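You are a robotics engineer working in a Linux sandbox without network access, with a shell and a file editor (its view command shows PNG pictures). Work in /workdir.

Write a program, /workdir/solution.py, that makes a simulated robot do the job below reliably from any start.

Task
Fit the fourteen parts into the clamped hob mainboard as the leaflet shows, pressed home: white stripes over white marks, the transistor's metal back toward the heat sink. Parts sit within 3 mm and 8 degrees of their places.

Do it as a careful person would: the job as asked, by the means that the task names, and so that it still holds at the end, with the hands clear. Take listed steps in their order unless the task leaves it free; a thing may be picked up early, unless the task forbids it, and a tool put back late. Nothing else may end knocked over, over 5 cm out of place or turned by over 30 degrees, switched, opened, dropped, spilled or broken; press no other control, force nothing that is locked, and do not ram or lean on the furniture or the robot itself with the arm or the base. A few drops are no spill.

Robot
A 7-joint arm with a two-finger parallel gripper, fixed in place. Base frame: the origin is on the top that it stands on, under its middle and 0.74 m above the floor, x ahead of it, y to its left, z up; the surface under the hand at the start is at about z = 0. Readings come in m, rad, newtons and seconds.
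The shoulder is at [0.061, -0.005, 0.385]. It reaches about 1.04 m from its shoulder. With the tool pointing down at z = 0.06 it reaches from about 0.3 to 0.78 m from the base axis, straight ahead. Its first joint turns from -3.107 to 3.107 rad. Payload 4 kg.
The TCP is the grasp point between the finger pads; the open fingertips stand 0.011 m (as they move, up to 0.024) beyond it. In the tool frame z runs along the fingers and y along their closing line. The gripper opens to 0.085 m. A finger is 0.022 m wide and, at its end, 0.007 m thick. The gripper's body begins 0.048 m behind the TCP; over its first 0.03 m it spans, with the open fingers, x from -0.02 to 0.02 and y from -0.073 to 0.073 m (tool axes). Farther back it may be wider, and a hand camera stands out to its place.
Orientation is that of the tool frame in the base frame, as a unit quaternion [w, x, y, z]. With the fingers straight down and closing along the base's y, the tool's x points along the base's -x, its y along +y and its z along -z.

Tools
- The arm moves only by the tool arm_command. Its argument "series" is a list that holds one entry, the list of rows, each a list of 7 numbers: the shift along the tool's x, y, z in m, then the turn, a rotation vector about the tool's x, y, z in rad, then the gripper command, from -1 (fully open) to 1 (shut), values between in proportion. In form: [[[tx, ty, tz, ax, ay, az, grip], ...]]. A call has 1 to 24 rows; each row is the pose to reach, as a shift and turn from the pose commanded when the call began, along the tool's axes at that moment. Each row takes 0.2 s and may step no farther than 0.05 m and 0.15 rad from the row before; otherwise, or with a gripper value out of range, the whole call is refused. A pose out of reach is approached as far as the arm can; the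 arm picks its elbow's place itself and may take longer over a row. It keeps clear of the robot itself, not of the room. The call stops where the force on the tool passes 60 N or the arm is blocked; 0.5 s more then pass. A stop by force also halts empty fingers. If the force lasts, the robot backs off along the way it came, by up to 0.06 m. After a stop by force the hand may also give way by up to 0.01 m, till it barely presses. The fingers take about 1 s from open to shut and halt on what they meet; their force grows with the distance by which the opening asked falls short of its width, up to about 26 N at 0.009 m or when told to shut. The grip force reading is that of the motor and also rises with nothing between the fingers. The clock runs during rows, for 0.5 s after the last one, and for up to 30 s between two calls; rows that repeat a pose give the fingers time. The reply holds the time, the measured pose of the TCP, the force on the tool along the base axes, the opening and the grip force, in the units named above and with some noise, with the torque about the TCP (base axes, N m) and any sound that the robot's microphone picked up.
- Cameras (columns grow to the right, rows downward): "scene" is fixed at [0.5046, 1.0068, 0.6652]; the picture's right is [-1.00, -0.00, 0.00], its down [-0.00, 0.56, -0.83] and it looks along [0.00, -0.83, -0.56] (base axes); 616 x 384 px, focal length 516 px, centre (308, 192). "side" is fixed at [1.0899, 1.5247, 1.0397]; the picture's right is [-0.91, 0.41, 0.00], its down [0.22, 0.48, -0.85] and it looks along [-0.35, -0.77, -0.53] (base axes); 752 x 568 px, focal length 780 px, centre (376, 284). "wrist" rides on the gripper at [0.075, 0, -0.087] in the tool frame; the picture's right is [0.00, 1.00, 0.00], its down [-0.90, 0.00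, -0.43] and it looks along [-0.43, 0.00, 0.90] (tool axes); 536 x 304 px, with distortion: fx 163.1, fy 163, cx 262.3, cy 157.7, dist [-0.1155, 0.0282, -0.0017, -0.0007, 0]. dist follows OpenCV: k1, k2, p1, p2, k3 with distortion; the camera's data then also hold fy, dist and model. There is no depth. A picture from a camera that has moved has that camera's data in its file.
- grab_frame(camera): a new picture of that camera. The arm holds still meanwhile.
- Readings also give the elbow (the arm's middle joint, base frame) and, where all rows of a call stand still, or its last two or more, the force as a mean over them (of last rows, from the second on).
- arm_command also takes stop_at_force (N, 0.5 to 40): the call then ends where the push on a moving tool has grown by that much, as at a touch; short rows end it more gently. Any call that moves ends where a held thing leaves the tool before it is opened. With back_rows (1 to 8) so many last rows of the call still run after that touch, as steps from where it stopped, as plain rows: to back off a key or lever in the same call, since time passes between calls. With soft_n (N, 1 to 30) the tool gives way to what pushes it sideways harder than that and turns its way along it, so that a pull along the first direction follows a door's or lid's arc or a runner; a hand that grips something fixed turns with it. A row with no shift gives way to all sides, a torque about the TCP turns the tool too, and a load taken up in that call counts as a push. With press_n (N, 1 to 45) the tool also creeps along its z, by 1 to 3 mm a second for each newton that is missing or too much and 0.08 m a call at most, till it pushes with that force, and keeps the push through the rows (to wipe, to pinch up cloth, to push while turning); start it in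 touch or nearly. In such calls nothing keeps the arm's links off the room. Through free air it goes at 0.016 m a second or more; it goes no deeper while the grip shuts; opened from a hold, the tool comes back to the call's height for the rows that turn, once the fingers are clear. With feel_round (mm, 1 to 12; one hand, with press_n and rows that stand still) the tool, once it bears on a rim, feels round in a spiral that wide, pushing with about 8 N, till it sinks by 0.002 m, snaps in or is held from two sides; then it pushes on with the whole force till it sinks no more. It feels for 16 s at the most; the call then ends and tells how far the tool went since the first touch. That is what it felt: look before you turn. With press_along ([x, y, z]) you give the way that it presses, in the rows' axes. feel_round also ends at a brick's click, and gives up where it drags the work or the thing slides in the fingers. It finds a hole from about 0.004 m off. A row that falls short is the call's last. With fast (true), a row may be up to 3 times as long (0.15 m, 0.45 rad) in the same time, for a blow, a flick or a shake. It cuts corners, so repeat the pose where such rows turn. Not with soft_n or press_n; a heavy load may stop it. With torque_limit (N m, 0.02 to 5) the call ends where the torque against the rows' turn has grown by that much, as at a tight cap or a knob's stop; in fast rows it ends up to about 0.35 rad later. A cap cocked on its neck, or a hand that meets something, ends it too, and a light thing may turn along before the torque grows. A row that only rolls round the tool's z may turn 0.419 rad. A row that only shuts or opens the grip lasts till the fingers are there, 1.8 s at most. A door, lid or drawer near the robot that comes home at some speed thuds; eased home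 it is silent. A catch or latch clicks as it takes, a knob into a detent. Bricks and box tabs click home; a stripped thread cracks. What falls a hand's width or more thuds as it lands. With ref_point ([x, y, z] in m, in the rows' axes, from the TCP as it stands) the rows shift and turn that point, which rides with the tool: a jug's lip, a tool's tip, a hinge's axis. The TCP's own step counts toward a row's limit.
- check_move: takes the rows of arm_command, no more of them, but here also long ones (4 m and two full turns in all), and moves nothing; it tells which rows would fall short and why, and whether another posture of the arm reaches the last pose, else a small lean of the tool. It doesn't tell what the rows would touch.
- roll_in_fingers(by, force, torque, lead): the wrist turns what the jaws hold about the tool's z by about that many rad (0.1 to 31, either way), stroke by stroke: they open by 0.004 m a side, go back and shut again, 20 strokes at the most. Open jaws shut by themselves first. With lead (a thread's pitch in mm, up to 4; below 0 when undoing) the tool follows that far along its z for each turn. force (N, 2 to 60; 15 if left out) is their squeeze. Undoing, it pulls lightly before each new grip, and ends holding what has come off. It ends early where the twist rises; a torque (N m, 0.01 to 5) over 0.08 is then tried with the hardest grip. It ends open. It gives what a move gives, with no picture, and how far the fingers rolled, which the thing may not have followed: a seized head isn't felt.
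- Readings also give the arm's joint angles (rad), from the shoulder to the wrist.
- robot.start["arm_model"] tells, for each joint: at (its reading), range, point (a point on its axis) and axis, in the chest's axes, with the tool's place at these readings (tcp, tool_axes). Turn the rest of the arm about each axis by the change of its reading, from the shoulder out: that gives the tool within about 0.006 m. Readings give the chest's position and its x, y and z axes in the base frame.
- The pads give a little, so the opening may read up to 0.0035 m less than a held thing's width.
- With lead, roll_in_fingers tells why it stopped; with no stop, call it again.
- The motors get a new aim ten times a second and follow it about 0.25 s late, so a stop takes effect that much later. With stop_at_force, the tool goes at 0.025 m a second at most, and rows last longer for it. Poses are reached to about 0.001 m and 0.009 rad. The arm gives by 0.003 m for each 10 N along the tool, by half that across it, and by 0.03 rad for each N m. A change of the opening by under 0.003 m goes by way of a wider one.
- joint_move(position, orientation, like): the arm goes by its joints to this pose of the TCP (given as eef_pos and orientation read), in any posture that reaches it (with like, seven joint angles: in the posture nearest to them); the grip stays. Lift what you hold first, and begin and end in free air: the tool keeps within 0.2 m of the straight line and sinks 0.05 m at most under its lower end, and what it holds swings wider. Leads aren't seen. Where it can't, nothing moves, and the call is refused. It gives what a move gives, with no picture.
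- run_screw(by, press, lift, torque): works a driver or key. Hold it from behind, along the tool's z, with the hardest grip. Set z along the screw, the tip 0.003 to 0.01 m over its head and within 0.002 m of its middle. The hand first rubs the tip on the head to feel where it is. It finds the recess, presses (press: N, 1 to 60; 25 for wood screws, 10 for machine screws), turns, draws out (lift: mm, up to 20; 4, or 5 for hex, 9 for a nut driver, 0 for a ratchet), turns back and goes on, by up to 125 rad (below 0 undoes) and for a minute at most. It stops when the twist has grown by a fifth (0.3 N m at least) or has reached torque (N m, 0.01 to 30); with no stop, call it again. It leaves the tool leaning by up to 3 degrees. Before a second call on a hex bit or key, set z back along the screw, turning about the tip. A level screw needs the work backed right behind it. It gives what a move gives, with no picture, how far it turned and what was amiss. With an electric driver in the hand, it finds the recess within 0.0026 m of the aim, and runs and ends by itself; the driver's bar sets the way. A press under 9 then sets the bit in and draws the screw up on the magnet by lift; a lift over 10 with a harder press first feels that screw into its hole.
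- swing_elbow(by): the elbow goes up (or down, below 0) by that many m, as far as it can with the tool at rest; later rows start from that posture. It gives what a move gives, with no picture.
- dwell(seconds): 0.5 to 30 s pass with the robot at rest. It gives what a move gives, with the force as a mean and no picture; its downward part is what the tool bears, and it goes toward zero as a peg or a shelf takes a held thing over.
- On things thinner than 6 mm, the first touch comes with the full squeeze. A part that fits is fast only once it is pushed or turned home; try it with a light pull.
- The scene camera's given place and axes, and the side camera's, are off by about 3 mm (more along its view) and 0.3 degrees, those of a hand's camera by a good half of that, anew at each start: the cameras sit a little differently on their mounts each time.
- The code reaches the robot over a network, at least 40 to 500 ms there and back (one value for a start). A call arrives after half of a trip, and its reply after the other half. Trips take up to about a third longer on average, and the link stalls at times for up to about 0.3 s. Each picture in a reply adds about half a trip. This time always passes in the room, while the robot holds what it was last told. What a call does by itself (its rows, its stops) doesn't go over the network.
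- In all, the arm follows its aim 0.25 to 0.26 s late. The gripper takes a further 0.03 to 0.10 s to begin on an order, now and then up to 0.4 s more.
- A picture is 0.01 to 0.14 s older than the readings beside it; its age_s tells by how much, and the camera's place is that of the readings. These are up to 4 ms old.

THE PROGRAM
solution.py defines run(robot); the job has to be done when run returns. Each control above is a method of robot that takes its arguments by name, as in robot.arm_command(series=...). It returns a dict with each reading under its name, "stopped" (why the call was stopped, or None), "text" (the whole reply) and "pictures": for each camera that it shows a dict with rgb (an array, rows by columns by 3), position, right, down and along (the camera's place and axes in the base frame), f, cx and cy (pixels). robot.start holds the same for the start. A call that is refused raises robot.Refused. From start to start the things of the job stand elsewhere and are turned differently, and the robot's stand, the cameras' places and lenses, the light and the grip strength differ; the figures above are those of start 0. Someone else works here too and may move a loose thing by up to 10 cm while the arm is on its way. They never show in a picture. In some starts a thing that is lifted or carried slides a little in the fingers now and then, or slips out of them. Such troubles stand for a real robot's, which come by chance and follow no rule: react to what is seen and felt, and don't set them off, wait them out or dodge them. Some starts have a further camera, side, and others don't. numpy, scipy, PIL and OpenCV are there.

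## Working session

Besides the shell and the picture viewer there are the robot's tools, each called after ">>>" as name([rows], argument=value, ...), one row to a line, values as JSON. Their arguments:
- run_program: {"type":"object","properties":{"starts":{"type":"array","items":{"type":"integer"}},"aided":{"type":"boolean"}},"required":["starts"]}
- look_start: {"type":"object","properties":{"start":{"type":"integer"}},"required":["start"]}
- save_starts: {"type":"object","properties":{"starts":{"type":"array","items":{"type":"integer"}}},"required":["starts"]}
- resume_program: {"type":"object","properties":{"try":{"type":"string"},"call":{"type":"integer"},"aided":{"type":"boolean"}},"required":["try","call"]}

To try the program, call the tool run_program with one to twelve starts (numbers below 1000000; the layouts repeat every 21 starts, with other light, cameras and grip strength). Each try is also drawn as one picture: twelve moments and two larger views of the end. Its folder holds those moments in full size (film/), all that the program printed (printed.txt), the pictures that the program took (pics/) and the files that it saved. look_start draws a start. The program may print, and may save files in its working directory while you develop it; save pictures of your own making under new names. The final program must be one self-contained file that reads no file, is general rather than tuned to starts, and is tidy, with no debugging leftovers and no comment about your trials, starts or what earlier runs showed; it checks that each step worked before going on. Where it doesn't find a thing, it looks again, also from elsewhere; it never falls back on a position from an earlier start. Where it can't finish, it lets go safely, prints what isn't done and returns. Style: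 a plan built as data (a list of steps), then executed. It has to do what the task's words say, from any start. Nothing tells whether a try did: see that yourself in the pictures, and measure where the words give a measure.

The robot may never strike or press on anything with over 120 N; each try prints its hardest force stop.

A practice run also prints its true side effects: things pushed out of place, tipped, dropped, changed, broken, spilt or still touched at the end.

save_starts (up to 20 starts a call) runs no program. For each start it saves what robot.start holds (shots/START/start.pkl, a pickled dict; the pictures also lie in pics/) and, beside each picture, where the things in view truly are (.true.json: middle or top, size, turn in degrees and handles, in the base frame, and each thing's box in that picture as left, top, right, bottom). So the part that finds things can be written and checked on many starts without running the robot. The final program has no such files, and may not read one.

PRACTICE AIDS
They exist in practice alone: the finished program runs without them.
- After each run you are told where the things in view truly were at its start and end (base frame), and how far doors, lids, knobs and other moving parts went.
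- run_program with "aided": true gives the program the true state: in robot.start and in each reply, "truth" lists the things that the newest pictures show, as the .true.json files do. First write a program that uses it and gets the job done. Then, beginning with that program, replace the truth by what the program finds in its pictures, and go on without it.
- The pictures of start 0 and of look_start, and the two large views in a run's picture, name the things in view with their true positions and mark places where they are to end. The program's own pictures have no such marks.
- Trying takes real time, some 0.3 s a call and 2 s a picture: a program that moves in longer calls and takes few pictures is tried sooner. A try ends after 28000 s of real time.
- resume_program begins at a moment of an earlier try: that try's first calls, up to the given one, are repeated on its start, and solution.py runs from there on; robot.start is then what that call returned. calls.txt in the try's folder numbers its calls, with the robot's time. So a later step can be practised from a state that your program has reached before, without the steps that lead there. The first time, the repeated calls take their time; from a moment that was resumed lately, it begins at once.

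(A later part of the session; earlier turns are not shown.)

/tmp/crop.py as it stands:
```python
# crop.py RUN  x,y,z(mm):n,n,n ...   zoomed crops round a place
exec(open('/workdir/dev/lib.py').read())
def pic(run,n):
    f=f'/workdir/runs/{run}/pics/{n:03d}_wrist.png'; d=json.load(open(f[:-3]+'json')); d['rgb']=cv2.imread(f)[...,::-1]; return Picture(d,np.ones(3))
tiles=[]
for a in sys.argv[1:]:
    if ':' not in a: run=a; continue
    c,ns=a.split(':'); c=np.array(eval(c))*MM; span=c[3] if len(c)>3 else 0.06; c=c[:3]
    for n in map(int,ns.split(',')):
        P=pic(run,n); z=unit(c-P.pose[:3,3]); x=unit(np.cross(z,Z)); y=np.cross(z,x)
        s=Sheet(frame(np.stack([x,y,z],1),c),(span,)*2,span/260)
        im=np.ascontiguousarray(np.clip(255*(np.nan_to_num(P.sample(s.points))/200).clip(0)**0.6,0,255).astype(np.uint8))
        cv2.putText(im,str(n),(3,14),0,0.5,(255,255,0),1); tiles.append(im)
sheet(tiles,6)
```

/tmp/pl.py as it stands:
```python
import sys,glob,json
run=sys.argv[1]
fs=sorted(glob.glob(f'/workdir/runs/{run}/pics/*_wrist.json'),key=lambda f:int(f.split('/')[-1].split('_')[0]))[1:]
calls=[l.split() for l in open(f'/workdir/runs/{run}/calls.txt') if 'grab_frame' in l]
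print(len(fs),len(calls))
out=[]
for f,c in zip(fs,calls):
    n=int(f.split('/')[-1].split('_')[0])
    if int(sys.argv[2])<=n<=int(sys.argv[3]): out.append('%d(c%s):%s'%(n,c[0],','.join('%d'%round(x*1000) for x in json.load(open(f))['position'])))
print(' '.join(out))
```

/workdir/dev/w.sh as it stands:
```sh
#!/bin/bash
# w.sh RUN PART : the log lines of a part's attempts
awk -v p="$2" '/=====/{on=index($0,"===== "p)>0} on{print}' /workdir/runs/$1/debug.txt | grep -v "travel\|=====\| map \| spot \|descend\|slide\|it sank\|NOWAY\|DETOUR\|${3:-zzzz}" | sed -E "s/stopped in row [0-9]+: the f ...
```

View /workdir/runs/035_start143/film.png

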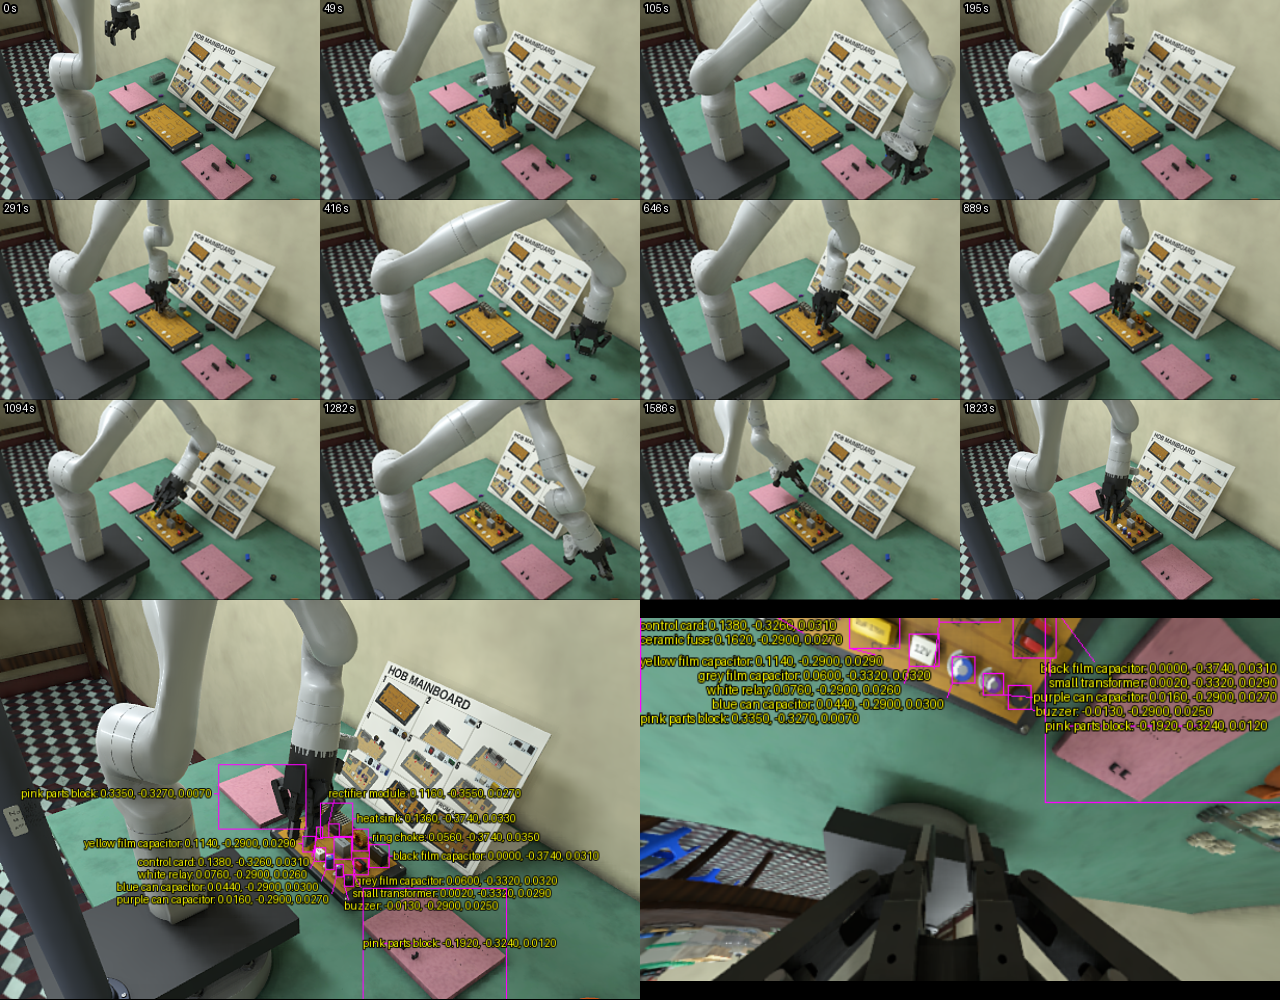

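>>> run_program(starts=[147,148,149,150,151,153,154,155,156,157])

```text
start 147: the program ran to its end; ended at 1682 s after 752 calls; force stops 0; side effects: none; picture: runs/036_start147/film.png
truly, at the start (base frame, m): heat sink middle [0.75, 0.443, 0.019], turned -2.0 degrees; power transistor middle [0.759, 0.297, 0.022], turned -135.0 degrees; rectifier module middle [0.315, -0.071, 0.021], turned -117.0 degrees; ring choke middle [0.38, 0.096, 0.008], turned 129.0 degrees; black film capacitor middle [0.691, 0.064, 0.009], turned -149.0 degrees; control card middle [0.35, -0.112, 0.025], turned -117.0 degrees; grey film capacitor middle [0.552, 0.288, 0.01], turned 153.0 degrees; small transformer middle [0.611, -0.029, 0.014], turned -173.0 degrees; ceramic fuse middle [0.352, -0.276, 0.003], turned 44.0 degrees; yellow film capacitor middle [0.75, 0.113, 0.007], turned 43.0 degrees; white relay middle [0.461, -0.117, 0.008], turned -28.0 degrees; blue can capacitor middle [0.654, -0.007, 0.007], turned 160.0 degrees; purple can capacitor middle [0.642, 0.364, 0.006], turned 105.0 degrees; buzzer middle [0.525, -0.108, 0.01], turned 159.0 degrees; leaflet middle [0.728, -0.115, 0.133], turned -134.0 degrees; pink parts block middle [0.313, -0.076, 0.012], turned -117.0 degrees
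truly, at the end (base frame, m): heat sink middle [0.608, 0.079, 0.033], turned 45.0 degrees; power transistor middle [0.613, 0.111, 0.028], turned -135.0 degrees; rectifier module middle [0.581, 0.079, 0.027], turned -135.0 degrees; ring choke middle [0.552, 0.023, 0.035], turned 45.0 degrees; black film capacitor middle [0.512, -0.017, 0.031], turned -135.0 degrees; control card middle [0.576, 0.115, 0.031], turned -135.0 degrees; grey film capacitor middle [0.525, 0.055, 0.032], turned 45.0 degrees; small transformer middle [0.484, 0.014, 0.028], turned -135.0 degrees; ceramic fuse middle [0.567, 0.157, 0.027], turned 45.0 degrees; yellow film capacitor middle [0.533, 0.123, 0.028], turned 45.0 degrees; white relay middle [0.506, 0.096, 0.026], turned 45.0 degrees; blue can capacitor middle [0.484, 0.074, 0.03], turned -135.0 degrees; purple can capacitor middle [0.464, 0.054, 0.028], turned -135.0 degrees; buzzer middle [0.443, 0.033, 0.024], turned -135.0 degrees; pink parts block middle [0.313, -0.076, 0.012], turned -117.0 degrees; pink parts block middle [0.715, 0.254, 0.007], turned -135.0 degrees
yellow capacitor: it slipped out of the fingers; trying again
buzzer: the fingers met something; trying again
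All fourteen parts are fitted.

start 148: the program ran to its end; ended at 2201 s after 1057 calls; force stops 0; side effects: none; picture: runs/036_start148/film.png
truly, at the start (base frame, m): heat sink middle [0.689, -0.277, 0.019], turned -113.0 degrees; power transistor middle [0.597, -0.327, 0.022], turned 180.0 degrees; rectifier module middle [0.045, -0.224, 0.021], turned 179.0 degrees; ring choke middle [0.423, -0.259, 0.016], turned 90.0 degrees; black film capacitor middle [0.015, -0.319, 0.009], turned -71.0 degrees; control card middle [0.025, -0.273, 0.025], turned 179.0 degrees; grey film capacitor middle [0.558, -0.474, 0.01], turned 89.0 degrees; small transformer middle [0.328, -0.452, 0.014], turned 31.0 degrees; ceramic fuse middle [0.302, -0.344, 0.023], turned -111.0 degrees; yellow film capacitor middle [0.557, -0.198, 0.007], turned -16.0 degrees; white relay middle [0.075, -0.399, 0.008], turned -172.0 degrees; blue can capacitor middle [0.118, -0.386, 0.007], turned 24.0 degrees; purple can capacitor middle [0.359, -0.121, 0.006], turned -161.0 degrees; buzzer middle [0.14, -0.321, 0.01], turned 143.0 degrees; pink parts block middle [0.535, -0.327, 0.007], turned 180.0 degrees
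truly, at the end (base frame, m): heat sink middle [0.336, -0.374, 0.033], turned 0.0 degrees; power transistor middle [0.362, -0.355, 0.028], turned 180.0 degrees; rectifier module middle [0.316, -0.355, 0.027], turned 180.0 degrees; ring choke middle [0.256, -0.374, 0.035], turned 0.0 degrees; black film capacitor middle [0.2, -0.374, 0.031], turned 180.0 degrees; control card middle [0.338, -0.326, 0.031], turned 180.0 degrees; grey film capacitor middle [0.26, -0.332, 0.033], turned 180.0 degrees; small transformer middle [0.202, -0.332, 0.028], turned 180.0 degrees; ceramic fuse middle [0.363, -0.29, 0.027], turned 0.0 degrees; yellow film capacitor middle [0.314, -0.29, 0.028], turned 180.0 degrees; white relay middle [0.276, -0.29, 0.026], turned 0.0 degrees; blue can capacitor middle [0.244, -0.29, 0.03], turned 180.0 degrees; purple can capacitor middle [0.216, -0.29, 0.028], turned 180.0 degrees; buzzer middle [0.187, -0.29, 0.024], turned 180.0 degrees; pink parts block middle [0.04, -0.223, 0.012], turned 179.0 degrees; pink parts block middle [0.535, -0.327, 0.007], turned 180.0 degrees
relay: it slipped out of the fingers; trying again
relay: the pins do not find their holes; trying again
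relay: the pins do not find their holes; trying again
All fourteen parts are fitted.

start 149: the program ran to its end; ended at 3632 s after 1446 calls; force stops 0; side effects: none; picture: runs/036_start149/film.png
truly, at the start (base frame, m): heat sink middle [0.495, -0.086, 0.019], turned 102.0 degrees; power transistor middle [0.447, -0.277, 0.022], turned 180.0 degrees; rectifier module middle [-0.133, -0.235, 0.021], turned -164.0 degrees; ring choke middle [0.498, -0.417, 0.008], turned 132.0 degrees; black film capacitor middle [0.016, -0.418, 0.009], turned -46.0 degrees; control card middle [-0.139, -0.288, 0.025], turned -164.0 degrees; grey film capacitor middle [0.251, -0.156, 0.01], turned 10.0 degrees; small transformer middle [0.213, -0.398, 0.014], turned 175.0 degrees; ceramic fuse middle [0.097, -0.377, 0.003], turned 19.0 degrees; yellow film capacitor middle [0.541, -0.26, 0.007], turned 91.0 degrees; white relay middle [-0.041, -0.21, 0.02], turned -170.0 degrees; blue can capacitor middle [0.147, -0.11, 0.007], turned -176.0 degrees; purple can capacitor middle [0.332, -0.427, 0.006], turned -170.0 degrees; buzzer middle [-0.083, -0.384, 0.01], turned 137.0 degrees; pink parts block middle [0.385, -0.277, 0.007], turned 180.0 degrees
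truly, at the end (base frame, m): heat sink middle [0.186, -0.324, 0.033], turned 180.0 degrees; power transistor middle [0.212, -0.305, 0.028], turned 180.0 degrees; rectifier module middle [0.166, -0.305, 0.027], turned 180.0 degrees; ring choke middle [0.106, -0.324, 0.035], turned 180.0 degrees; black film capacitor middle [0.05, -0.324, 0.031], turned 180.0 degrees; control card middle [0.188, -0.276, 0.031], turned 180.0 degrees; grey film capacitor middle [0.11, -0.282, 0.032], turned 180.0 degrees; small transformer middle [0.052, -0.282, 0.028], turned 0.0 degrees; ceramic fuse middle [0.211, -0.24, 0.027], turned 0.0 degrees; yellow film capacitor middle [0.164, -0.24, 0.028], turned 180.0 degrees; white relay middle [0.126, -0.24, 0.025], turned 180.0 degrees; blue can capacitor middle [0.129, -0.102, 0.007], turned -137.0 degrees; purple can capacitor middle [0.066, -0.24, 0.027], turned 180.0 degrees; buzzer middle [0.037, -0.24, 0.024], turned 180.0 degrees; pink parts block middle [-0.139, -0.234, 0.012], turned -165.0 degrees; pink parts block middle [0.385, -0.277, 0.007], turned 180.0 degrees
buzzer: the pins do not find their holes; trying again
blue can: the fingers did not shut on it as they should; trying again
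blue can: it is not where it seemed to be; trying again
blue can: it is not to be seen; trying again
blue can: it is not to be seen; trying again
blue can: it is not to be seen; trying again
blue can: it is not to be seen; trying again
blue can: it is not to be seen; trying again
blue can: it is not to be seen; trying again
blue can: it is not where it seemed to be; trying again
blue can: it is not where it seemed to be; trying again
blue can: it is not to be seen; trying again
blue can: it is not to be seen; trying again
blue can: it is not where it seemed to be; trying again
blue can: it is not to be seen; trying again
blue can: it is not to be seen; trying again
blue can: it is not to be seen; trying again
blue can: it is not where it seemed to be; trying again
blue can: it is not to be seen; trying again
blue can: it is not to be seen; trying again
blue can: it is not to be seen; trying again
Not done: the blue can is not fitted
blue can: it is not to be seen; trying again
blue can: it is not to be seen; trying again
blue can: it is not to be seen; trying again
blue can: it is not to be seen; trying again
blue can: it is not where it seemed to be; trying again
blue can: it is not to be seen; trying again
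blue can: it is not to be seen; trying again
blue can: it is not to be seen; trying again
blue can: it is not to be seen; trying again
blue can: it is not to be seen; trying again
blue can: it is not to be seen; trying again
blue can: it is not to be seen; trying again
blue can: it is not where it seemed to be; trying again
blue can: it is not to be seen; trying again
blue can: it is not to be seen; trying again
blue can: it is not to be seen; trying again
blue can: it is not where it seemed to be; trying again
blue can: it is not to be seen; trying again
blue can: it is not to be seen; trying again
blue can: it is not to be seen; trying again
Not done: the blue can is not fitted
Not fitted: blue can

start 150: the program ran to its end; ended at 2817 s after 1258 calls; force stops 0; side effects: none; picture: runs/036_start150/film.png
truly, at the start (base frame, m): heat sink middle [0.476, 0.311, 0.019], turned 158.0 degrees; power transistor middle [0.759, 0.297, 0.022], turned -135.0 degrees; rectifier module middle [0.3, -0.027, 0.021], turned -120.0 degrees; ring choke middle [0.443, 0.193, 0.008], turned 85.0 degrees; black film capacitor middle [0.408, -0.339, 0.009], turned 121.0 degrees; control card middle [0.333, -0.069, 0.025], turned -120.0 degrees; grey film capacitor middle [0.736, 0.136, 0.01], turned 27.0 degrees; small transformer middle [0.559, 0.267, 0.014], turned 22.0 degrees; ceramic fuse middle [0.56, 0.057, 0.023], turned -57.0 degrees; yellow film capacitor middle [0.636, 0.37, 0.007], turned 91.0 degrees; white relay middle [0.356, -0.236, 0.008], turned -111.0 degrees; blue can capacitor middle [0.492, -0.124, 0.007], turned -49.0 degrees; purple can capacitor middle [0.514, 0.227, 0.006], turned -56.0 degrees; buzzer middle [0.469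, -0.064, 0.008], turned 38.0 degrees; pink parts block middle [0.298, -0.031, 0.012], turned -120.0 degrees
truly, at the end (base frame, m): heat sink middle [0.608, 0.079, 0.033], turned 45.0 degrees; power transistor middle [0.613, 0.111, 0.028], turned -135.0 degrees; rectifier module middle [0.581, 0.079, 0.027], turned -135.0 degrees; ring choke middle [0.552, 0.023, 0.035], turned 45.0 degrees; black film capacitor middle [0.512, -0.017, 0.031], turned -135.0 degrees; control card middle [0.576, 0.115, 0.031], turned -135.0 degrees; grey film capacitor middle [0.525, 0.055, 0.032], turned -135.0 degrees; small transformer middle [0.484, 0.014, 0.028], turned -135.0 degrees; ceramic fuse middle [0.567, 0.157, 0.027], turned -135.0 degrees; yellow film capacitor middle [0.533, 0.123, 0.028], turned 45.0 degrees; white relay middle [0.506, 0.096, 0.026], turned -135.0 degrees; blue can capacitor middle [0.484, 0.074, 0.031], turned -135.0 degrees; purple can capacitor middle [0.464, 0.054, 0.027], turned -135.0 degrees; buzzer middle [0.444, 0.034, 0.024], turned -135.0 degrees; pink parts block middle [0.297, -0.031, 0.012], turned -120.0 degrees; pink parts block middle [0.714, 0.253, 0.007], turned -135.0 degrees
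heat sink: it is not where it seemed to be; trying again
heat sink: the pins do not find their holes; trying again
heat sink: it did not snap home; trying again
heat sink: it did not snap home; trying again
heat sink: the pins do not find their holes; trying again
heat sink: the pins do not find their holes; trying again
heat sink: it did not snap home; trying again
heat sink: the pins do not find their holes; trying again
All fourteen parts are fitted.

start 151: the program ran to its end; ended at 1557 s after 687 calls; force stops 0; side effects: none; picture: runs/036_start151/film.png
truly, at the start (base frame, m): heat sink middle [0.462, -0.403, 0.019], turned 10.0 degrees; power transistor middle [0.525, -0.275, 0.022], turned -176.0 degrees; rectifier module middle [0.001, -0.231, 0.021], turned 177.0 degrees; ring choke middle [0.286, -0.101, 0.008], turned -146.0 degrees; black film capacitor middle [0.331, -0.393, 0.009], turned 42.0 degrees; control card middle [-0.021, -0.28, 0.025], turned 177.0 degrees; grey film capacitor middle [0.423, -0.073, 0.01], turned 46.0 degrees; small transformer middle [0.354, -0.067, 0.014], turned 100.0 degrees; ceramic fuse middle [0.089, -0.358, 0.003], turned 78.0 degrees; yellow film capacitor middle [0.173, -0.381, 0.007], turned -46.0 degrees; white relay middle [0.07, -0.331, 0.008], turned 5.0 degrees; blue can capacitor middle [-0.135, -0.336, 0.007], turned -120.0 degrees; purple can capacitor middle [0.598, -0.375, 0.006], turned 143.0 degrees; buzzer middle [-0.185, -0.179, 0.01], turned 144.0 degrees; leaflet middle [0.23, -0.538, 0.133], turned 180.0 degrees; pink parts block middle [-0.004, -0.23, 0.012], turned 177.0 degrees
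truly, at the end (base frame, m): heat sink middle [0.286, -0.324, 0.033], turned 180.0 degrees; power transistor middle [0.312, -0.305, 0.028], turned 180.0 degrees; rectifier module middle [0.266, -0.305, 0.027], turned 180.0 degrees; ring choke middle [0.205, -0.324, 0.036], turned 180.0 degrees; black film capacitor middle [0.15, -0.324, 0.031], turned 0.0 degrees; control card middle [0.288, -0.276, 0.031], turned 180.0 degrees; grey film capacitor middle [0.21, -0.282, 0.032], turned 180.0 degrees; small transformer middle [0.152, -0.282, 0.028], turned 0.0 degrees; ceramic fuse middle [0.311, -0.24, 0.027], turned 180.0 degrees; yellow film capacitor middle [0.264, -0.24, 0.028], turned 180.0 degrees; white relay middle [0.226, -0.24, 0.026], turned 180.0 degrees; blue can capacitor middle [0.194, -0.24, 0.03], turned -180.0 degrees; purple can capacitor middle [0.166, -0.24, 0.027], turned 180.0 degrees; buzzer middle [0.137, -0.24, 0.024], turned 180.0 degrees; pink parts block middle [-0.004, -0.23, 0.012], turned 177.0 degrees; pink parts block middle [0.463, -0.28, 0.007], turned -176.0 degrees
All fourteen parts are fitted.

start 153: the program ran to its end; ended at 1611 s after 663 calls; force stops 0; side effects: none; picture: runs/036_start153/film.png
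truly, at the start (base frame, m): heat sink middle [0.501, -0.447, 0.019], turned 15.0 degrees; power transistor middle [0.556, -0.332, 0.022], turned 179.0 degrees; rectifier module middle [-0.049, -0.239, 0.021], turned -164.0 degrees; ring choke middle [0.359, -0.244, 0.022], turned 23.0 degrees; black film capacitor middle [-0.037, -0.508, 0.009], turned 83.0 degrees; control card middle [-0.054, -0.293, 0.025], turned -164.0 degrees; grey film capacitor middle [0.325, -0.157, 0.01], turned -161.0 degrees; small transformer middle [0.489, -0.068, 0.014], turned 108.0 degrees; ceramic fuse middle [-0.061, -0.418, 0.003], turned -36.0 degrees; yellow film capacitor middle [0.418, -0.447, 0.007], turned 52.0 degrees; white relay middle [0.18, -0.456, 0.008], turned -97.0 degrees; blue can capacitor middle [-0.22, -0.313, 0.007], turned 151.0 degrees; purple can capacitor middle [0.433, -0.161, 0.006], turned 82.0 degrees; buzzer middle [0.024, -0.434, 0.01], turned -14.0 degrees; pink parts block middle [0.494, -0.331, 0.007], turned 179.0 degrees
truly, at the end (base frame, m): heat sink middle [0.286, -0.374, 0.033], turned -180.0 degrees; power transistor middle [0.312, -0.355, 0.028], turned 180.0 degrees; rectifier module middle [0.266, -0.355, 0.028], turned -180.0 degrees; ring choke middle [0.206, -0.374, 0.036], turned 0.0 degrees; black film capacitor middle [0.15, -0.374, 0.031], turned 0.0 degrees; control card middle [0.288, -0.326, 0.031], turned 180.0 degrees; grey film capacitor middle [0.21, -0.332, 0.032], turned 0.0 degrees; small transformer middle [0.152, -0.332, 0.028], turned 0.0 degrees; ceramic fuse middle [0.311, -0.29, 0.027], turned 180.0 degrees; yellow film capacitor middle [0.264, -0.29, 0.028], turned -180.0 degrees; white relay middle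 [0.226, -0.29, 0.026], turned 180.0 degrees; blue can capacitor middle [0.194, -0.29, 0.029], turned 180.0 degrees; purple can capacitor middle [0.166, -0.29, 0.028], turned 180.0 degrees; buzzer middle [0.137, -0.29, 0.025], turned 0.0 degrees; pink parts block middle [-0.054, -0.241, 0.012], turned -164.0 degrees; leaflet middle [0.23, -0.588, 0.133], turned 180.0 degrees
fuse: it is not where it seemed to be; trying again
All fourteen parts are fitted.

start 154: the program ran to its end; ended at 2361 s after 885 calls; force stops 0; side effects: none; picture: runs/036_start154/film.png
truly, at the start (base frame, m): heat sink middle [0.46, -0.337, 0.014], turned -175.0 degrees; power transistor middle [0.497, -0.227, 0.022], turned 180.0 degrees; rectifier module middle [-0.049, -0.208, 0.021], turned 178.0 degrees; ring choke middle [0.51, -0.448, 0.008], turned -163.0 degrees; black film capacitor middle [-0.23, -0.315, 0.009], turned 84.0 degrees; control card middle [-0.071, -0.257, 0.025], turned 178.0 degrees; grey film capacitor middle [0.25, -0.132, 0.01], turned 98.0 degrees; small transformer middle [0.328, -0.266, 0.015], turned 80.0 degrees; ceramic fuse middle [-0.157, -0.32, 0.003], turned -128.0 degrees; yellow film capacitor middle [0.297, -0.043, 0.007], turned 121.0 degrees; white relay middle [0.093, -0.369, 0.008], turned 126.0 degrees; blue can capacitor middle [-0.088, -0.466, 0.007], turned 115.0 degrees; purple can capacitor middle [0.31, -0.346, 0.006], turned -16.0 degrees; buzzer middle [-0.026, -0.317, 0.01], turned -37.0 degrees; pink parts block middle [0.435, -0.227, 0.007], turned 180.0 degrees; leaflet middle [0.191, -0.497, 0.133], turned -180.0 degrees
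truly, at the end (base frame, m): heat sink middle [0.236, -0.274, 0.033], turned 0.0 degrees; power transistor middle [0.262, -0.255, 0.028], turned 180.0 degrees; rectifier module middle [0.216, -0.255, 0.027], turned 180.0 degrees; ring choke middle [0.156, -0.274, 0.036], turned 180.0 degrees; black film capacitor middle [0.1, -0.274, 0.031], turned 180.0 degrees; control card middle [0.238, -0.226, 0.032], turned 180.0 degrees; grey film capacitor middle [0.16, -0.232, 0.033], turned 0.0 degrees; small transformer middle [0.102, -0.232, 0.028], turned 180.0 degrees; ceramic fuse middle [0.262, -0.19, 0.027], turned 0.0 degrees; yellow film capacitor middle [0.214, -0.19, 0.028], turned 180.0 degrees; white relay middle [0.176, -0.19, 0.026], turned 0.0 degrees; blue can capacitor middle [0.144, -0.19, 0.031], turned 180.0 degrees; purple can capacitor middle [0.116, -0.19, 0.028], turned 180.0 degrees; buzzer middle [0.087, -0.19, 0.025], turned 0.0 degrees; leaflet middle [0.191, -0.497, 0.133], turned -180.0 degrees; pink parts block middle [-0.054, -0.208, 0.012], turned 178.0 degrees
buzzer: it did not snap home; trying again
All fourteen parts are fitted.

start 155: the program ran to its end; ended at 1629 s after 774 calls; force stops 0; side effects: none; picture: runs/036_start155/film.png
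truly, at the start (base frame, m): heat sink middle [0.6, 0.414, 0.019], turned -48.0 degrees; power transistor middle [0.722, 0.29, 0.022], turned -135.0 degrees; rectifier module middle [0.26, -0.06, 0.021], turned -133.0 degrees; ring choke middle [0.373, 0.295, 0.008], turned 91.0 degrees; black film capacitor middle [0.368, 0.191, 0.009], turned -81.0 degrees; control card middle [0.283, -0.109, 0.025], turned -133.0 degrees; grey film capacitor middle [0.873, 0.301, 0.01], turned 102.0 degrees; small transformer middle [0.819, 0.274, 0.01], turned 122.0 degrees; ceramic fuse middle [0.305, -0.283, 0.003], turned -84.0 degrees; yellow film capacitor middle [0.358, 0.132, 0.007], turned 78.0 degrees; white relay middle [0.367, -0.18, 0.008], turned -18.0 degrees; blue can capacitor middle [0.557, 0.025, 0.007], turned 81.0 degrees; purple can capacitor middle [0.494, 0.36, 0.006], turned -138.0 degrees; buzzer middle [0.298, -0.22, 0.01], turned 3.0 degrees; pink parts block middle [0.679, 0.246, 0.007], turned -135.0 degrees
truly, at the end (base frame, m): heat sink middle [0.537, 0.079, 0.033], turned 45.0 degrees; power transistor middle [0.542, 0.111, 0.028], turned -135.0 degrees; rectifier module middle [0.51, 0.078, 0.027], turned -135.0 degrees; ring choke middle [0.481, 0.022, 0.035], turned 45.0 degrees; black film capacitor middle [0.441, -0.017, 0.031], turned -135.0 degrees; control card middle [0.505, 0.115, 0.031], turned -135.0 degrees; grey film capacitor middle [0.454, 0.055, 0.032], turned -135.0 degrees; small transformer middle [0.413, 0.014, 0.028], turned -135.0 degrees; ceramic fuse middle [0.497, 0.158, 0.027], turned -135.0 degrees; yellow film capacitor middle [0.462, 0.123, 0.028], turned 45.0 degrees; white relay middle [0.436, 0.096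, 0.025], turned 45.0 degrees; blue can capacitor middle [0.413, 0.074, 0.031], turned -135.0 degrees; purple can capacitor middle [0.393, 0.054, 0.028], turned -135.0 degrees; buzzer middle [0.373, 0.034, 0.024], turned 45.0 degrees; pink parts block middle [0.256, -0.063, 0.012], turned -132.0 degrees; leaflet middle [0.699, -0.044, 0.133], turned -137.0 degrees
relay: the pins do not find their holes; trying again
All fourteen parts are fitted.

start 156: the program ran to its end; ended at 1751 s after 768 calls; force stops 0; side effects: none; picture: runs/036_start156/film.png
truly, at the start (base frame, m): heat sink middle [0.813, 0.149, 0.019], turned 121.0 degrees; power transistor middle [0.653, 0.372, 0.022], turned -132.0 degrees; rectifier module middle [0.275, -0.025, 0.021], turned -136.0 degrees; ring choke middle [0.509, 0.059, 0.017], turned -135.0 degrees; black film capacitor middle [0.408, -0.041, 0.009], turned 106.0 degrees; control card middle [0.295, -0.075, 0.025], turned -136.0 degrees; grey film capacitor middle [0.641, 0.177, 0.01], turned 135.0 degrees; small transformer middle [0.739, 0.393, 0.014], turned -153.0 degrees; ceramic fuse middle [0.562, 0.105, 0.003], turned -120.0 degrees; yellow film capacitor middle [0.685, 0.206, 0.007], turned 23.0 degrees; white relay middle [0.327, -0.116, 0.008], turned -38.0 degrees; blue can capacitor middle [0.393, -0.086, 0.007], turned -68.0 degrees; purple can capacitor middle [0.484, 0.37, 0.006], turned 105.0 degrees; buzzer middle [0.368, 0.04, 0.01], turned -157.0 degrees; leaflet middle [0.626, -0.048, 0.133], turned -136.0 degrees; pink parts block middle [0.271, -0.029, 0.012], turned -136.0 degrees
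truly, at the end (base frame, m): heat sink middle [0.538, 0.15, 0.033], turned 45.0 degrees; power transistor middle [0.542, 0.182, 0.028], turned -135.0 degrees; rectifier module middle [0.51, 0.149, 0.027], turned -135.0 degrees; ring choke middle [0.481, 0.093, 0.035], turned -135.0 degrees; black film capacitor middle [0.441, 0.054, 0.031], turned -135.0 degrees; control card middle [0.505, 0.185, 0.031], turned -135.0 degrees; grey film capacitor middle [0.454, 0.126, 0.033], turned -135.0 degrees; small transformer middle [0.413, 0.085, 0.028], turned 45.0 degrees; ceramic fuse middle [0.497, 0.228, 0.027], turned -135.0 degrees; yellow film capacitor middle [0.462, 0.194, 0.028], turned 45.0 degrees; white relay middle [0.435, 0.167, 0.025], turned -135.0 degrees; blue can capacitor middle [0.413, 0.144, 0.03], turned -135.0 degrees; purple can capacitor middle [0.393, 0.124, 0.029], turned -135.0 degrees; buzzer middle [0.372, 0.104, 0.025], turned 45.0 degrees; pink parts block middle [0.271, -0.03, 0.012], turned -136.0 degrees; pink parts block middle [0.611, 0.326, 0.007], turned -132.0 degrees
All fourteen parts are fitted.

start 157: the program ran to its end; ended at 1697 s after 741 calls; force stops 0; side effects: none; picture: runs/036_start157/film.png
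truly, at the start (base frame, m): heat sink middle [0.648, 0.248, 0.023], turned -5.0 degrees; power transistor middle [0.794, 0.301, 0.022], turned -119.0 degrees; rectifier module middle [0.289, -0.072, 0.021], turned -144.0 degrees; ring choke middle [0.438, 0.268, 0.008], turned -66.0 degrees; black film capacitor middle [0.532, -0.07, 0.014], turned 62.0 degrees; control card middle [0.303, -0.124, 0.025], turned -144.0 degrees; grey film capacitor middle [0.648, 0.024, 0.014], turned 127.0 degrees; small transformer middle [0.434, 0.153, 0.014], turned 33.0 degrees; ceramic fuse middle [0.369, -0.276, 0.003], turned -137.0 degrees; yellow film capacitor middle [0.628, -0.005, 0.007], turned -138.0 degrees; white relay middle [0.6, -0.234, 0.008], turned 116.0 degrees; blue can capacitor middle [0.457, -0.121, 0.007], turned 176.0 degrees; purple can capacitor middle [0.576, 0.395, 0.006], turned 88.0 degrees; buzzer middle [0.468, -0.149, 0.01], turned 128.0 degrees
truly, at the end (base frame, m): heat sink middle [0.608, 0.079, 0.033], turned 45.0 degrees; power transistor middle [0.613, 0.111, 0.028], turned -135.0 degrees; rectifier module middle [0.581, 0.079, 0.027], turned -135.0 degrees; ring choke middle [0.552, 0.023, 0.035], turned 45.0 degrees; black film capacitor middle [0.512, -0.017, 0.032], turned -135.0 degrees; control card middle [0.576, 0.115, 0.031], turned -135.0 degrees; grey film capacitor middle [0.525, 0.055, 0.032], turned 45.0 degrees; small transformer middle [0.484, 0.014, 0.028], turned -135.0 degrees; ceramic fuse middle [0.567, 0.157, 0.027], turned -135.0 degrees; yellow film capacitor middle [0.533, 0.123, 0.028], turned 45.0 degrees; white relay middle [0.506, 0.096, 0.026], turned 45.0 degrees; blue can capacitor middle [0.483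, 0.073, 0.03], turned -135.0 degrees; purple can capacitor middle [0.464, 0.054, 0.028], turned -135.0 degrees; buzzer middle [0.444, 0.034, 0.024], turned 45.0 degrees; pink parts block middle [0.285, -0.075, 0.012], turned -144.0 degrees; leaflet middle [0.776, -0.063, 0.133], turned -134.0 degrees
heat sink: the fingers did not shut on it as they should; trying again
buzzer: it has been moved; trying again
buzzer: it is not where it seemed to be; trying again
All fourteen parts are fitted.
```

```bash
cd /workdir; python3 /tmp/pl.py 036_start149 640 800 | cut -c1-1500; python3 - <<'E'
import cv2
im=cv2.imread('/workdir/runs/036_start149/film.png'); cv2.imwrite('/workdir/v/a.png',im[600:,:640])
E
```

```text
355 355
643(c585):-66,-384,133 645(c587):-23,-386,77 649(c591):-108,-385,75 651(c593):-38,-386,167 677(c618):331,-423,129 679(c620):323,-382,73 683(c624):366,-464,90 685(c626):326,-393,162 722(c662):221,-113,253 724(c664):156,-238,108 726(c666):271,-104,108 728(c668):279,-100,116 739(c679):145,-186,256 743(c682):156,-236,108 746(c685):286,-92,133 748(c687):129,-181,279 750(c689):195,-206,262 752(c691):130,-180,279 754(c693):135,-180,280 756(c695):249,-92,262 759(c698):550,-332,422 764(c703):128,-282,421 767(c706):-292,-330,420 769(c708):-450,-280,420 772(c711):157,-239,234 774(c713):84,-351,225 777(c716):216,-164,230 784(c722):481,-159,230 787(c725):478,-483,231 789(c727):218,-401,230 794(c732):-62,-401,230 796(c734):-322,-480,229 800(c738):-341,-240,228
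```

View /workdir/v/a.png

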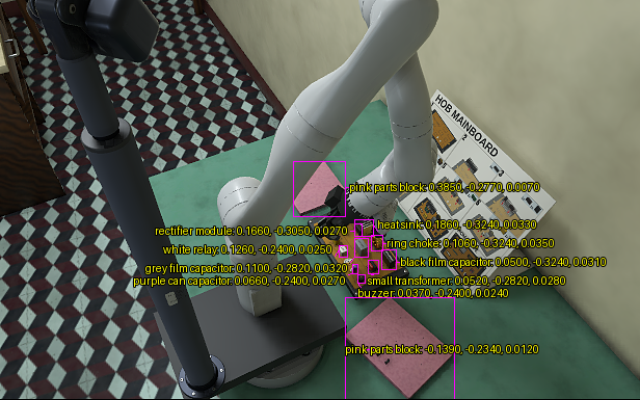

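```bash
cd /workdir && python3 /tmp/crop.py 036_start149 138,-106,7,130:722,724,726,728,739,743,746,748,750,756,772,777; sed -n 1,113p src/g_scene.py; sed -n 119,145p src/g_travel.py
```

```text
# ---------------------------------------------------------------- what stands where

WORKPLACE = (1.5, 0.9)
UNSEEN_HEIGHT = 0.09  # a thin, shiny top doesn't show, so unknown things count as this tall
BOUNDLESS_TABLE = Thing([block('table', 4000, 4000, -30, 0)], frame())
COME_IN_FOAM = ('transistor', 'rectifier', 'control card')
SEARCH_ORDER = ('yellow capacitor', 'blue can', 'purple can', 'ring choke', 'transformer', 'heat sink', 'control card',
                'black capacitor', 'grey capacitor', 'rectifier', 'relay', 'transistor', 'buzzer', 'fuse')


class Scene:
    def __init__(self):
        self.parts, self.clutter, self.foreign = parts_list(), [], []
        self.table, self.green = BOUNDLESS_TABLE, np.zeros((0, 3))
        self.board = Thing(board_solids())
        self.foams, self.tall = [], [Thing(stand_solids(), frame())]

    def things(self, but=()):
        """All that stands on the table, as far as its place is known."""
        return [thing for thing in (self.board, *self.foams, *self.tall, *self.parts) if thing.pose is not None and thing not in but]

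    def obstacles(self, but=(), berth=0.0):
        """What there is to keep clear of, with this wider berth round the foam blocks and the loose parts."""
        unsure = self.foams + self.loose()
        obstacles = Obstacles([(pose, half + berth * (thing in unsure) * np.hypot(*pose[:2, :3]))
                               for thing in self.things(but) for pose, half in thing.boxes()] + self.clutter)
        obstacles.front = unit(self.tall[-1].pose[:3, 1] * (-1, -1, 0))
        return obstacles

    def floor(self, height=0.0):
        """The board's frame, at this height over the table."""
        return frame(self.board.pose[:3, :3], (*self.board.pose[:2, 3], height))

    def seats(self, part):
        return [self.board.pose @ frame(turn(angle * DEG * Z), part.seat) for angle in part.turns]

    def loose(self):
        return [part for part in self.parts if not part.fitted]

    def loose_near(self, pose, part, within):
        """The other loose parts that come this close to the part at this pose, the nearest first."""
        box = Obstacles([(pose @ frame(at=part.middle), part.size / 2)])
        others = [(box.distances(apply(other.pose, other.skin)).min(), other) for other in self.loose()
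                  if other is not part and other.pose is not None]
        return [other for room, other in sorted(others, key=lambda item: item[0]) if room < within]

    def ground(self, points, but=None):
        """The height of what a thing would rest on at these points."""
        heights = np.zeros(points.shape[:-1])
        fitted = [part for part in self.parts if part.fitted and part is not but]
        for pose, half in self.board.boxes()[:2] + [thing.boxes()[0] for thing in self.foams + fitted]:
            heights[(np.abs(apply(inverse(pose), points)[..., :2]) < half[:2]).all(-1)] = pose[2, 3] + half[2]
        return heights

    def on_board(self, part):
        return part.pose is not None and self.ground(apply(part.pose, part.middle), part) > FOAM_TOP + 2 * MM

    def in_foam(self, part):
        """Tells whether the part stands with its pins in a foam block."""
        return part.pose[2, 2] > 0.9 and np.allclose((part.pose[2, 3], self.ground(part.pose[:3, 3])), FOAM_TOP, atol=PIN / 2)

    def edge_holding(self, part):
        """The direction into the foam block in whose edge a small part's pins stick, if they do."""
        for foam in self.foams if part.pose[2, 2] > 0.95 and len(part.pins) and part.size[0] < 0.06 else ():
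            x, y, z = apply(inverse(foam.pose), part.pose[:3, 3])
            beyond = np.abs((x, y)) - FOAM_SIZE / 2
            if abs(z) < PIN / 2 and abs(beyond.max()) < np.abs(part.pins).max() + 4 * MM:
                return -foam.pose[:3, beyond.argmax()] * np.sign((x, y)[beyond.argmax()])
        return None

    def on_table(self, points, margin=0.0):
        top = self.table.solids[0]
        return (apply(inverse(self.table.pose), points)[..., :2] @ top.out.T < top.offsets[:-2] - margin).all(-1)

    def map_out(self, pictures):
        """Find the table's outline, the wall, the leaflet and the foam blocks; tells whether all are there."""
        if not pictures:
            return False
        unhidden = [np.float32(picture.render([BOUNDLESS_TABLE, self.tall[0]])[1] == 'table') for picture in pictures]

        def shows(points, paint):
            seen = np.array([np.where(picture.sample(points, mask) > 0.99, likeness(picture.sample(points), paint) > 1.5, np.nan)
                             for picture, mask in zip(pictures, unhidden)])
            return np.nansum(seen, 0), np.isfinite(seen).sum(0)

        def pink(points):
            count, views = shows(points, 'pink')
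            return (2 * count - views) / np.maximum(views, 1)

        def covered(points):
            count, views = shows(points, 'table')
            return np.where(count > 0, -1, (views > 0) * self.on_table(points))

        sheet = Sheet(self.floor(), WORKPLACE, 5 * MM)
        green = cv2.morphologyEx(np.uint8(shows(sheet.points, 'table')[0] > 0), cv2.MORPH_OPEN, np.ones((9, 9)))
        if not green.any():
            return False
        self.green = np.vstack([self.green, sheet.place(cv2.convexHull(cv2.findNonZero(green))[:, 0])])
        outline = cv2.approxPolyDP(cv2.convexHull(np.float32(apply(inverse(sheet.pose), self.green)[:, :2])), 0.01, True)[:, 0]
        self.table = Thing([Solid('table', outline / MM, -30, 0)], self.floor())
        blocks = find_rectangles(pink, self.floor(FOAM_TOP), WORKPLACE, FOAM_SIZE, 3)
        self.foams = [Thing(foam_solids(), pose) for vote, pose in blocks if vote > 0.55]
        rear = self.floor() @ frame(at=0.25 * Y)
        vote, foot = find_rectangles(covered, rear, (1.0, 0.5), LEAFLET_FOOT, 1, np.arange(-30, 31, 5) * DEG)[0]
        face = foot @ frame(turn(-LEAFLET_SLANT * X), -Y * LEAFLET_FOOT[1] / 2)
        behind = max(outline[:, 1].max(), apply(inverse(self.floor()), foot[:3, 3])[1] + LEAFLET_FOOT[1] / 2)
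        wall = Thing([block('any', 3000, 100, 0, 900, y=behind / MM + 50)], self.floor())
        self.tall[1:] = [wall, Thing(leaflet_solids(), face)]
        debug('map', round(vote, 2), apply(inverse(self.floor()), foot[:3, 3]), len(self.foams))
        return vote > 0.4 and len(self.foams) == 2

def viewpoint(arm, camera, target, direction, radius, distances, obstacles, heading):
    """A tool pose from which the hand camera sees this ball from about that direction, as close as may be.

    The camera's side of the hand is turned toward the heading, if one is given."""
    options = []
    ways = [unit(turn(swerve * Z) @ direction + steeper * Z)
            for swerve in (0, 0.5, -0.5) for steeper in (0, 0.6, 2)]
    if direction[2] > 0.95:
        ways = [direction] + [unit(Z + lean * turn(angle * Z) @ X) for angle in np.arange(8) * np.pi / 4 for lean in (0.3, 0.7)]
    for yaw, pitch in lattice(np.arange(16) * np.pi / 8, np.array([-15, 0, 18, 34]) * DEG):
        R = turn(yaw * Z) @ turn(pitch * Y) @ DOWNWARD
        effort = 0.12 * gap(frame(R), arm.aim)[1] - 2 * heading @ unit(R[:, 0] * (1, 1, 0))
        for way in ways:
            x, y, z = -way @ R @ camera[:3, :3]
            for distance in distances:
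                extent = np.arctan(radius / distance)
                if z > 0.5 and abs(np.arctan(x / z)) < min(0.67, 1 - extent) and extent - 0.8 < np.arctan(y / z) < 0.1 - extent:
                    cost = np.log(distance) + 1.2 * np.arccos(min(way @ direction, 1)) + effort + 0.2 * abs(x / z)
                    options.append((cost, R, target + distance * way))
    sight = np.linspace(0.25, 1, 12)[:, None]
    for _, R, eye in sorted(options, key=lambda option: option[0]):
        T = frame(R, eye - R @ camera[:3, 3])
        if arm.kinematics.ease(T) > 0.15 and obstacles.shortfall(T, [LOOK_OPENING], 0.014, 0.018) <= 0 \
                and obstacles.distances(target + sight * (eye - target) + 0.004 * Z).min(initial=1) > -0.002:
            return T
    return None
```

View /workdir/v/a.png

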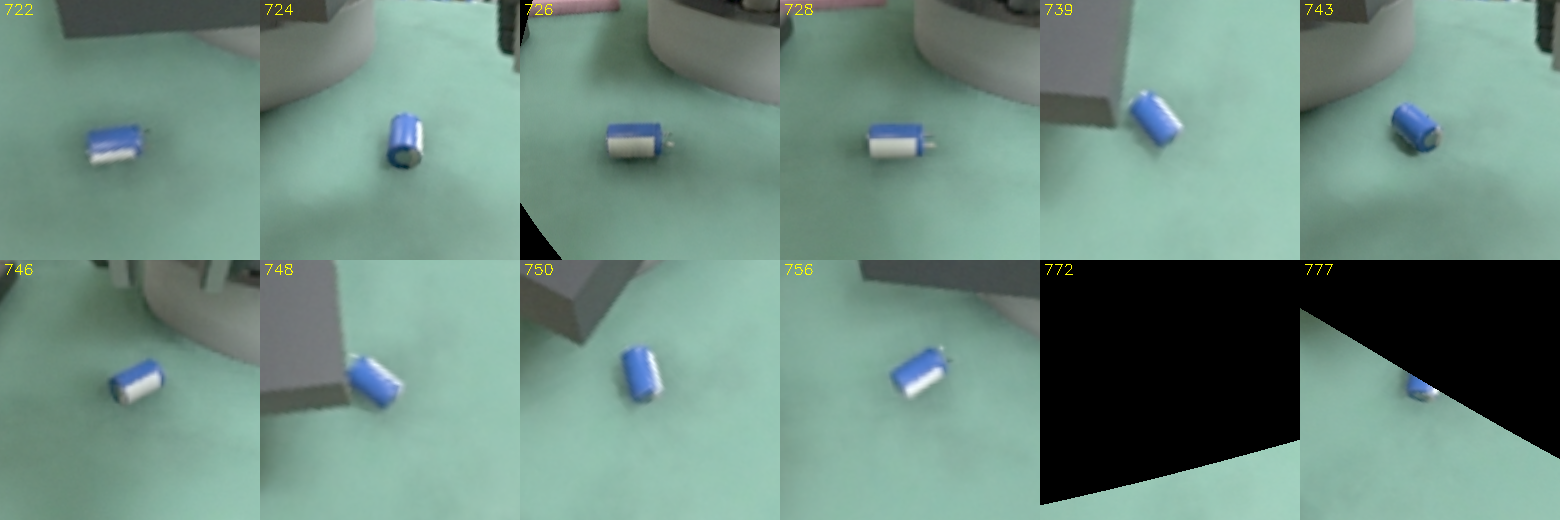

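```bash
cd /workdir && for r in $(ls runs | grep -E "_start(2|23|44|65|86|107)$"); do [ -f runs/$r/debug.txt ] && { echo $r; dev/w.sh $r "blue can" | head -5; }; done 2>/dev/null | tail -24; python3 - <<'E'
import cv2,numpy as np
ims=[cv2.imread(f'/workdir/runs/036_start149/pics/{n}_wrist.png') for n in (722,726,728,739,743,750)]
cv2.imwrite('/workdir/v/a.png',np.vstack([np.hstack(ims[:3]),np.hstack(ims[3:])]))
E
sed -n 1,99p src/d_world.py
```

```text
017_start2
018_start2
018_start23
019_start2
019_start23
020_start2
022_start44
#643 NO VIEW [ 0.147 -0.114 0.007] [-0.07 0.997 0.8 ]
#643 inspect 2 (0.55,0.66,0.114,False,at [-17,-169.8,7.5] up [-0.05,-1,0] yaw 4,ERR [0.3,-0.2,0.5] dyaw 0 tilt 89/90)
#646 NO VIEW [ 0.147 -0.113 0.007] [-0.997 -0.07 0.8 ]
#646 inspect 3 (0.46,0.61,0.144,False,at [-17.1,-169.9,7.5] up [-0.09,-1,0] yaw 4,ERR [0.4,-0.1,0.5] dyaw 0 tilt 89/90)
#646 move set_down 3.7 2.7 0.031 0.004 [[0,0,1],[0.8,0.6,0]] at [195,105,7.5] up [-1,0,0] yaw 29
024_start86
#573 REGROUP
#573 NO TRAVEL [ 0.147 -0.112 0.02 ] [0. 0. 1.]
#573 REGROUP
#573 NO TRAVEL [ 0.147 -0.112 0.02 ] [0.496 0.057 1. ]
#573 NO VIEW [ 0.147 -0.112 0.02 ] [-0.298 0.401 1. ]
025_start86
#682 NO VIEW [ 0.146 -0.112 0.007] [-0.081 0.996 0.8 ]
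#682 inspect 2 (0.5,0.6,0.167,False,at [-16.9,-169.3,7.4] up [-0.11,-0.99,0] yaw 3,ERR [0.1,0.9,0.4] dyaw 0 tilt 89/90)
#684 NO VIEW [ 0.147 -0.112 0.007] [-0.996 -0.081 0.8 ]
#684 inspect 3 (0.45,0.57,0.175,False,at [-16.8,-169.5,7.5] up [-0.1,-1,0] yaw 4,ERR [0,1,0.5] dyaw 0 tilt 89/90)
#684 move set_down 3.7 2.7 0.031 0.004 [[0,0,1],[0.8,0.6,0]] at [195,105,7.5] up [-1,0,0] yaw 30

# ---------------------------------------------------------------- keeping clear, and choosing grips

PAD = 22 * MM
HAND = np.vstack([box_skin((-20, -38, -100), (20, 38, -48), 13), tube_skin(39, (-100, -120, -140)),
                  tube_skin(48, np.arange(-160, -350, -30)), box_skin((-56, -19, -124), (-33, 19, -83), 13),
                  box_skin((40, -46, -173), (83, 46, -144), 23),
                  [(x, y, z) for x, z in ((62, -93), (74, -88), (86, -83), (98, -107), (74, -118), (50, -110))
                   for y in (-14, 0, 14)]]) * MM
FINGER = np.vstack([lattice(np.linspace(-11, 11, 7), (0, 3.3, 6.7), (0, -4, -9, -16, -26, -37)),
                    lattice((-7.5, 0, 7.5), (10, 13.7), (-6.5, -12, -18, -25, -32)),
                    [(x, y, z) for x in (-17, -6, 6, 17) for y, z in ((8, -39), (17, -39), (24, -43), (31, -48),
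                                                                     (36, -56), (36, -70), (36, -85))]]) * MM


def finger_points(width):
    points = FINGER + [0, width / 2, fingertip(width)]
    return np.vstack([points, points * [1, -1, 1]])


class Obstacles:
    """The table and a set of boxes, each given as its pose and half size."""

    def __init__(self, boxes):
        self.table, self.front = 0.0, 0 * X
        self.back = np.array([inverse(T) for T, _ in boxes]).reshape(-1, 4, 4)
        self.half = np.array([half for _, half in boxes]).reshape(-1, 3)
        self.tall = self.half[:, 2] > 0.1

    def distances(self, points, which=slice(None)):
        back = self.back[which]
        over = np.abs(points @ back[:, :3, :3].transpose(0, 2, 1) + back[:, None, :3, 3]) - self.half[which, None]
        return np.sqrt((np.maximum(over, 0) ** 2).sum(-1)) + np.minimum(over.max(-1), 0)

    def clearance(self, points, enough=0.03, tall_factor=1):
        """How far these points are from everything; the distances from tall things count so many times."""
        middle = (points.min(0) + points.max(0)) / 2
        near = self.distances(middle[None])[:, 0] < np.linalg.norm(points.max(0) - middle) + enough
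        distances = self.distances(points, near).min(1) * np.where(self.tall[near], tall_factor, 1)
        return min(enough, points[:, 2].min() - self.table, distances.min(initial=1))

    def shortfall(self, T, widths, fingers, body):
        """By how much the hand at T lacks these clearances at these openings; at most zero if it is clear."""
        lack = fingers - self.clearance(apply(T, np.vstack([finger_points(w) for w in widths])), fingers + 0.01)
        return max(lack, body - self.clearance(apply(T, HAND), body + 0.01))

    def above(self, T, points, margin):
        """The pose raised until these points of the tool have this much room."""
        while T[2, 3] < 0.5 and (lack := margin - self.clearance(apply(T, points), margin + 0.01, 2)) > 0:
            T = shifted(T, Z * max(lack, 2 * MM))
        return T

    def way_round(self, T, points, margin):
        """How far the pose must go toward the table's front for these points to have this much room by tall things."""
        offset, points = 0.0, apply(T, points)
        while offset < 0.3 and (lack := margin - self.distances(points + offset * self.front, self.tall).min()) > 0:
            offset += max(lack, 2 * MM)
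        return offset


@dataclass
class Grip:
    """The tool's pose in the part's frame."""
    hand: np.ndarray
    width: float
    hold: float


def contact_patch(part, axis):
    """Points of the part's middle section that pads closing along this axis would bear on, and the width there."""
    x, y, z = (np.linspace(-s / 2, s / 2, int(s / (1.3 * MM)) + 2) for s in part.size)
    strip = np.linspace(-0.7, 0.7, 2) * MM
    if part.shape == 'can' and abs(axis[2]) < 0.5:
        return part.middle + lattice(strip, z) @ np.stack([np.cross(Z, axis), Z]), part.size[0]
    if part.shape == 'rod':
        return part.middle + lattice(strip, x) @ np.stack([np.cross(X, axis), X]), part.size[1]
    along = np.argmax(np.abs(axis))
    points = lattice(*[[0] if i == along else values for i, values in enumerate((x, y, z))])
    if part.shape == 'ring' and along == 0:
        points = lattice([0], y, (part.size[2] - part.size[0]) / 2 + np.linspace(-2, 2, 4) * MM)
    if part.shape == 'box' and along == 0:
        points = points[points[:, 2] + part.middle[2] < part.flank + 0.2 * MM]
    if along == 2:
        return part.middle - Z * PIN / 2 + points, part.size[2] + PIN
    return part.middle + points, part.size[along]


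def closing_axes(part, pose):
    """Directions in the part's frame along which the fingers may close, as it lies."""
    up = pose[2, :3]
    if part.shape == 'rod':
        return [unit(np.cross(X, up))]
    if part.shape == 'can' and abs(up[2]) < 0.95:
        return [unit(np.cross(Z, up))] + [Z] * int(abs(up[2]) < 0.3)
    if part.shape == 'can':
        return [turn(angle * Z) @ X for angle in np.arange(0, 180, 30) * DEG]
    return [axis for axis in (X, Y, Z) if abs(axis @ up) < 0.62]
```

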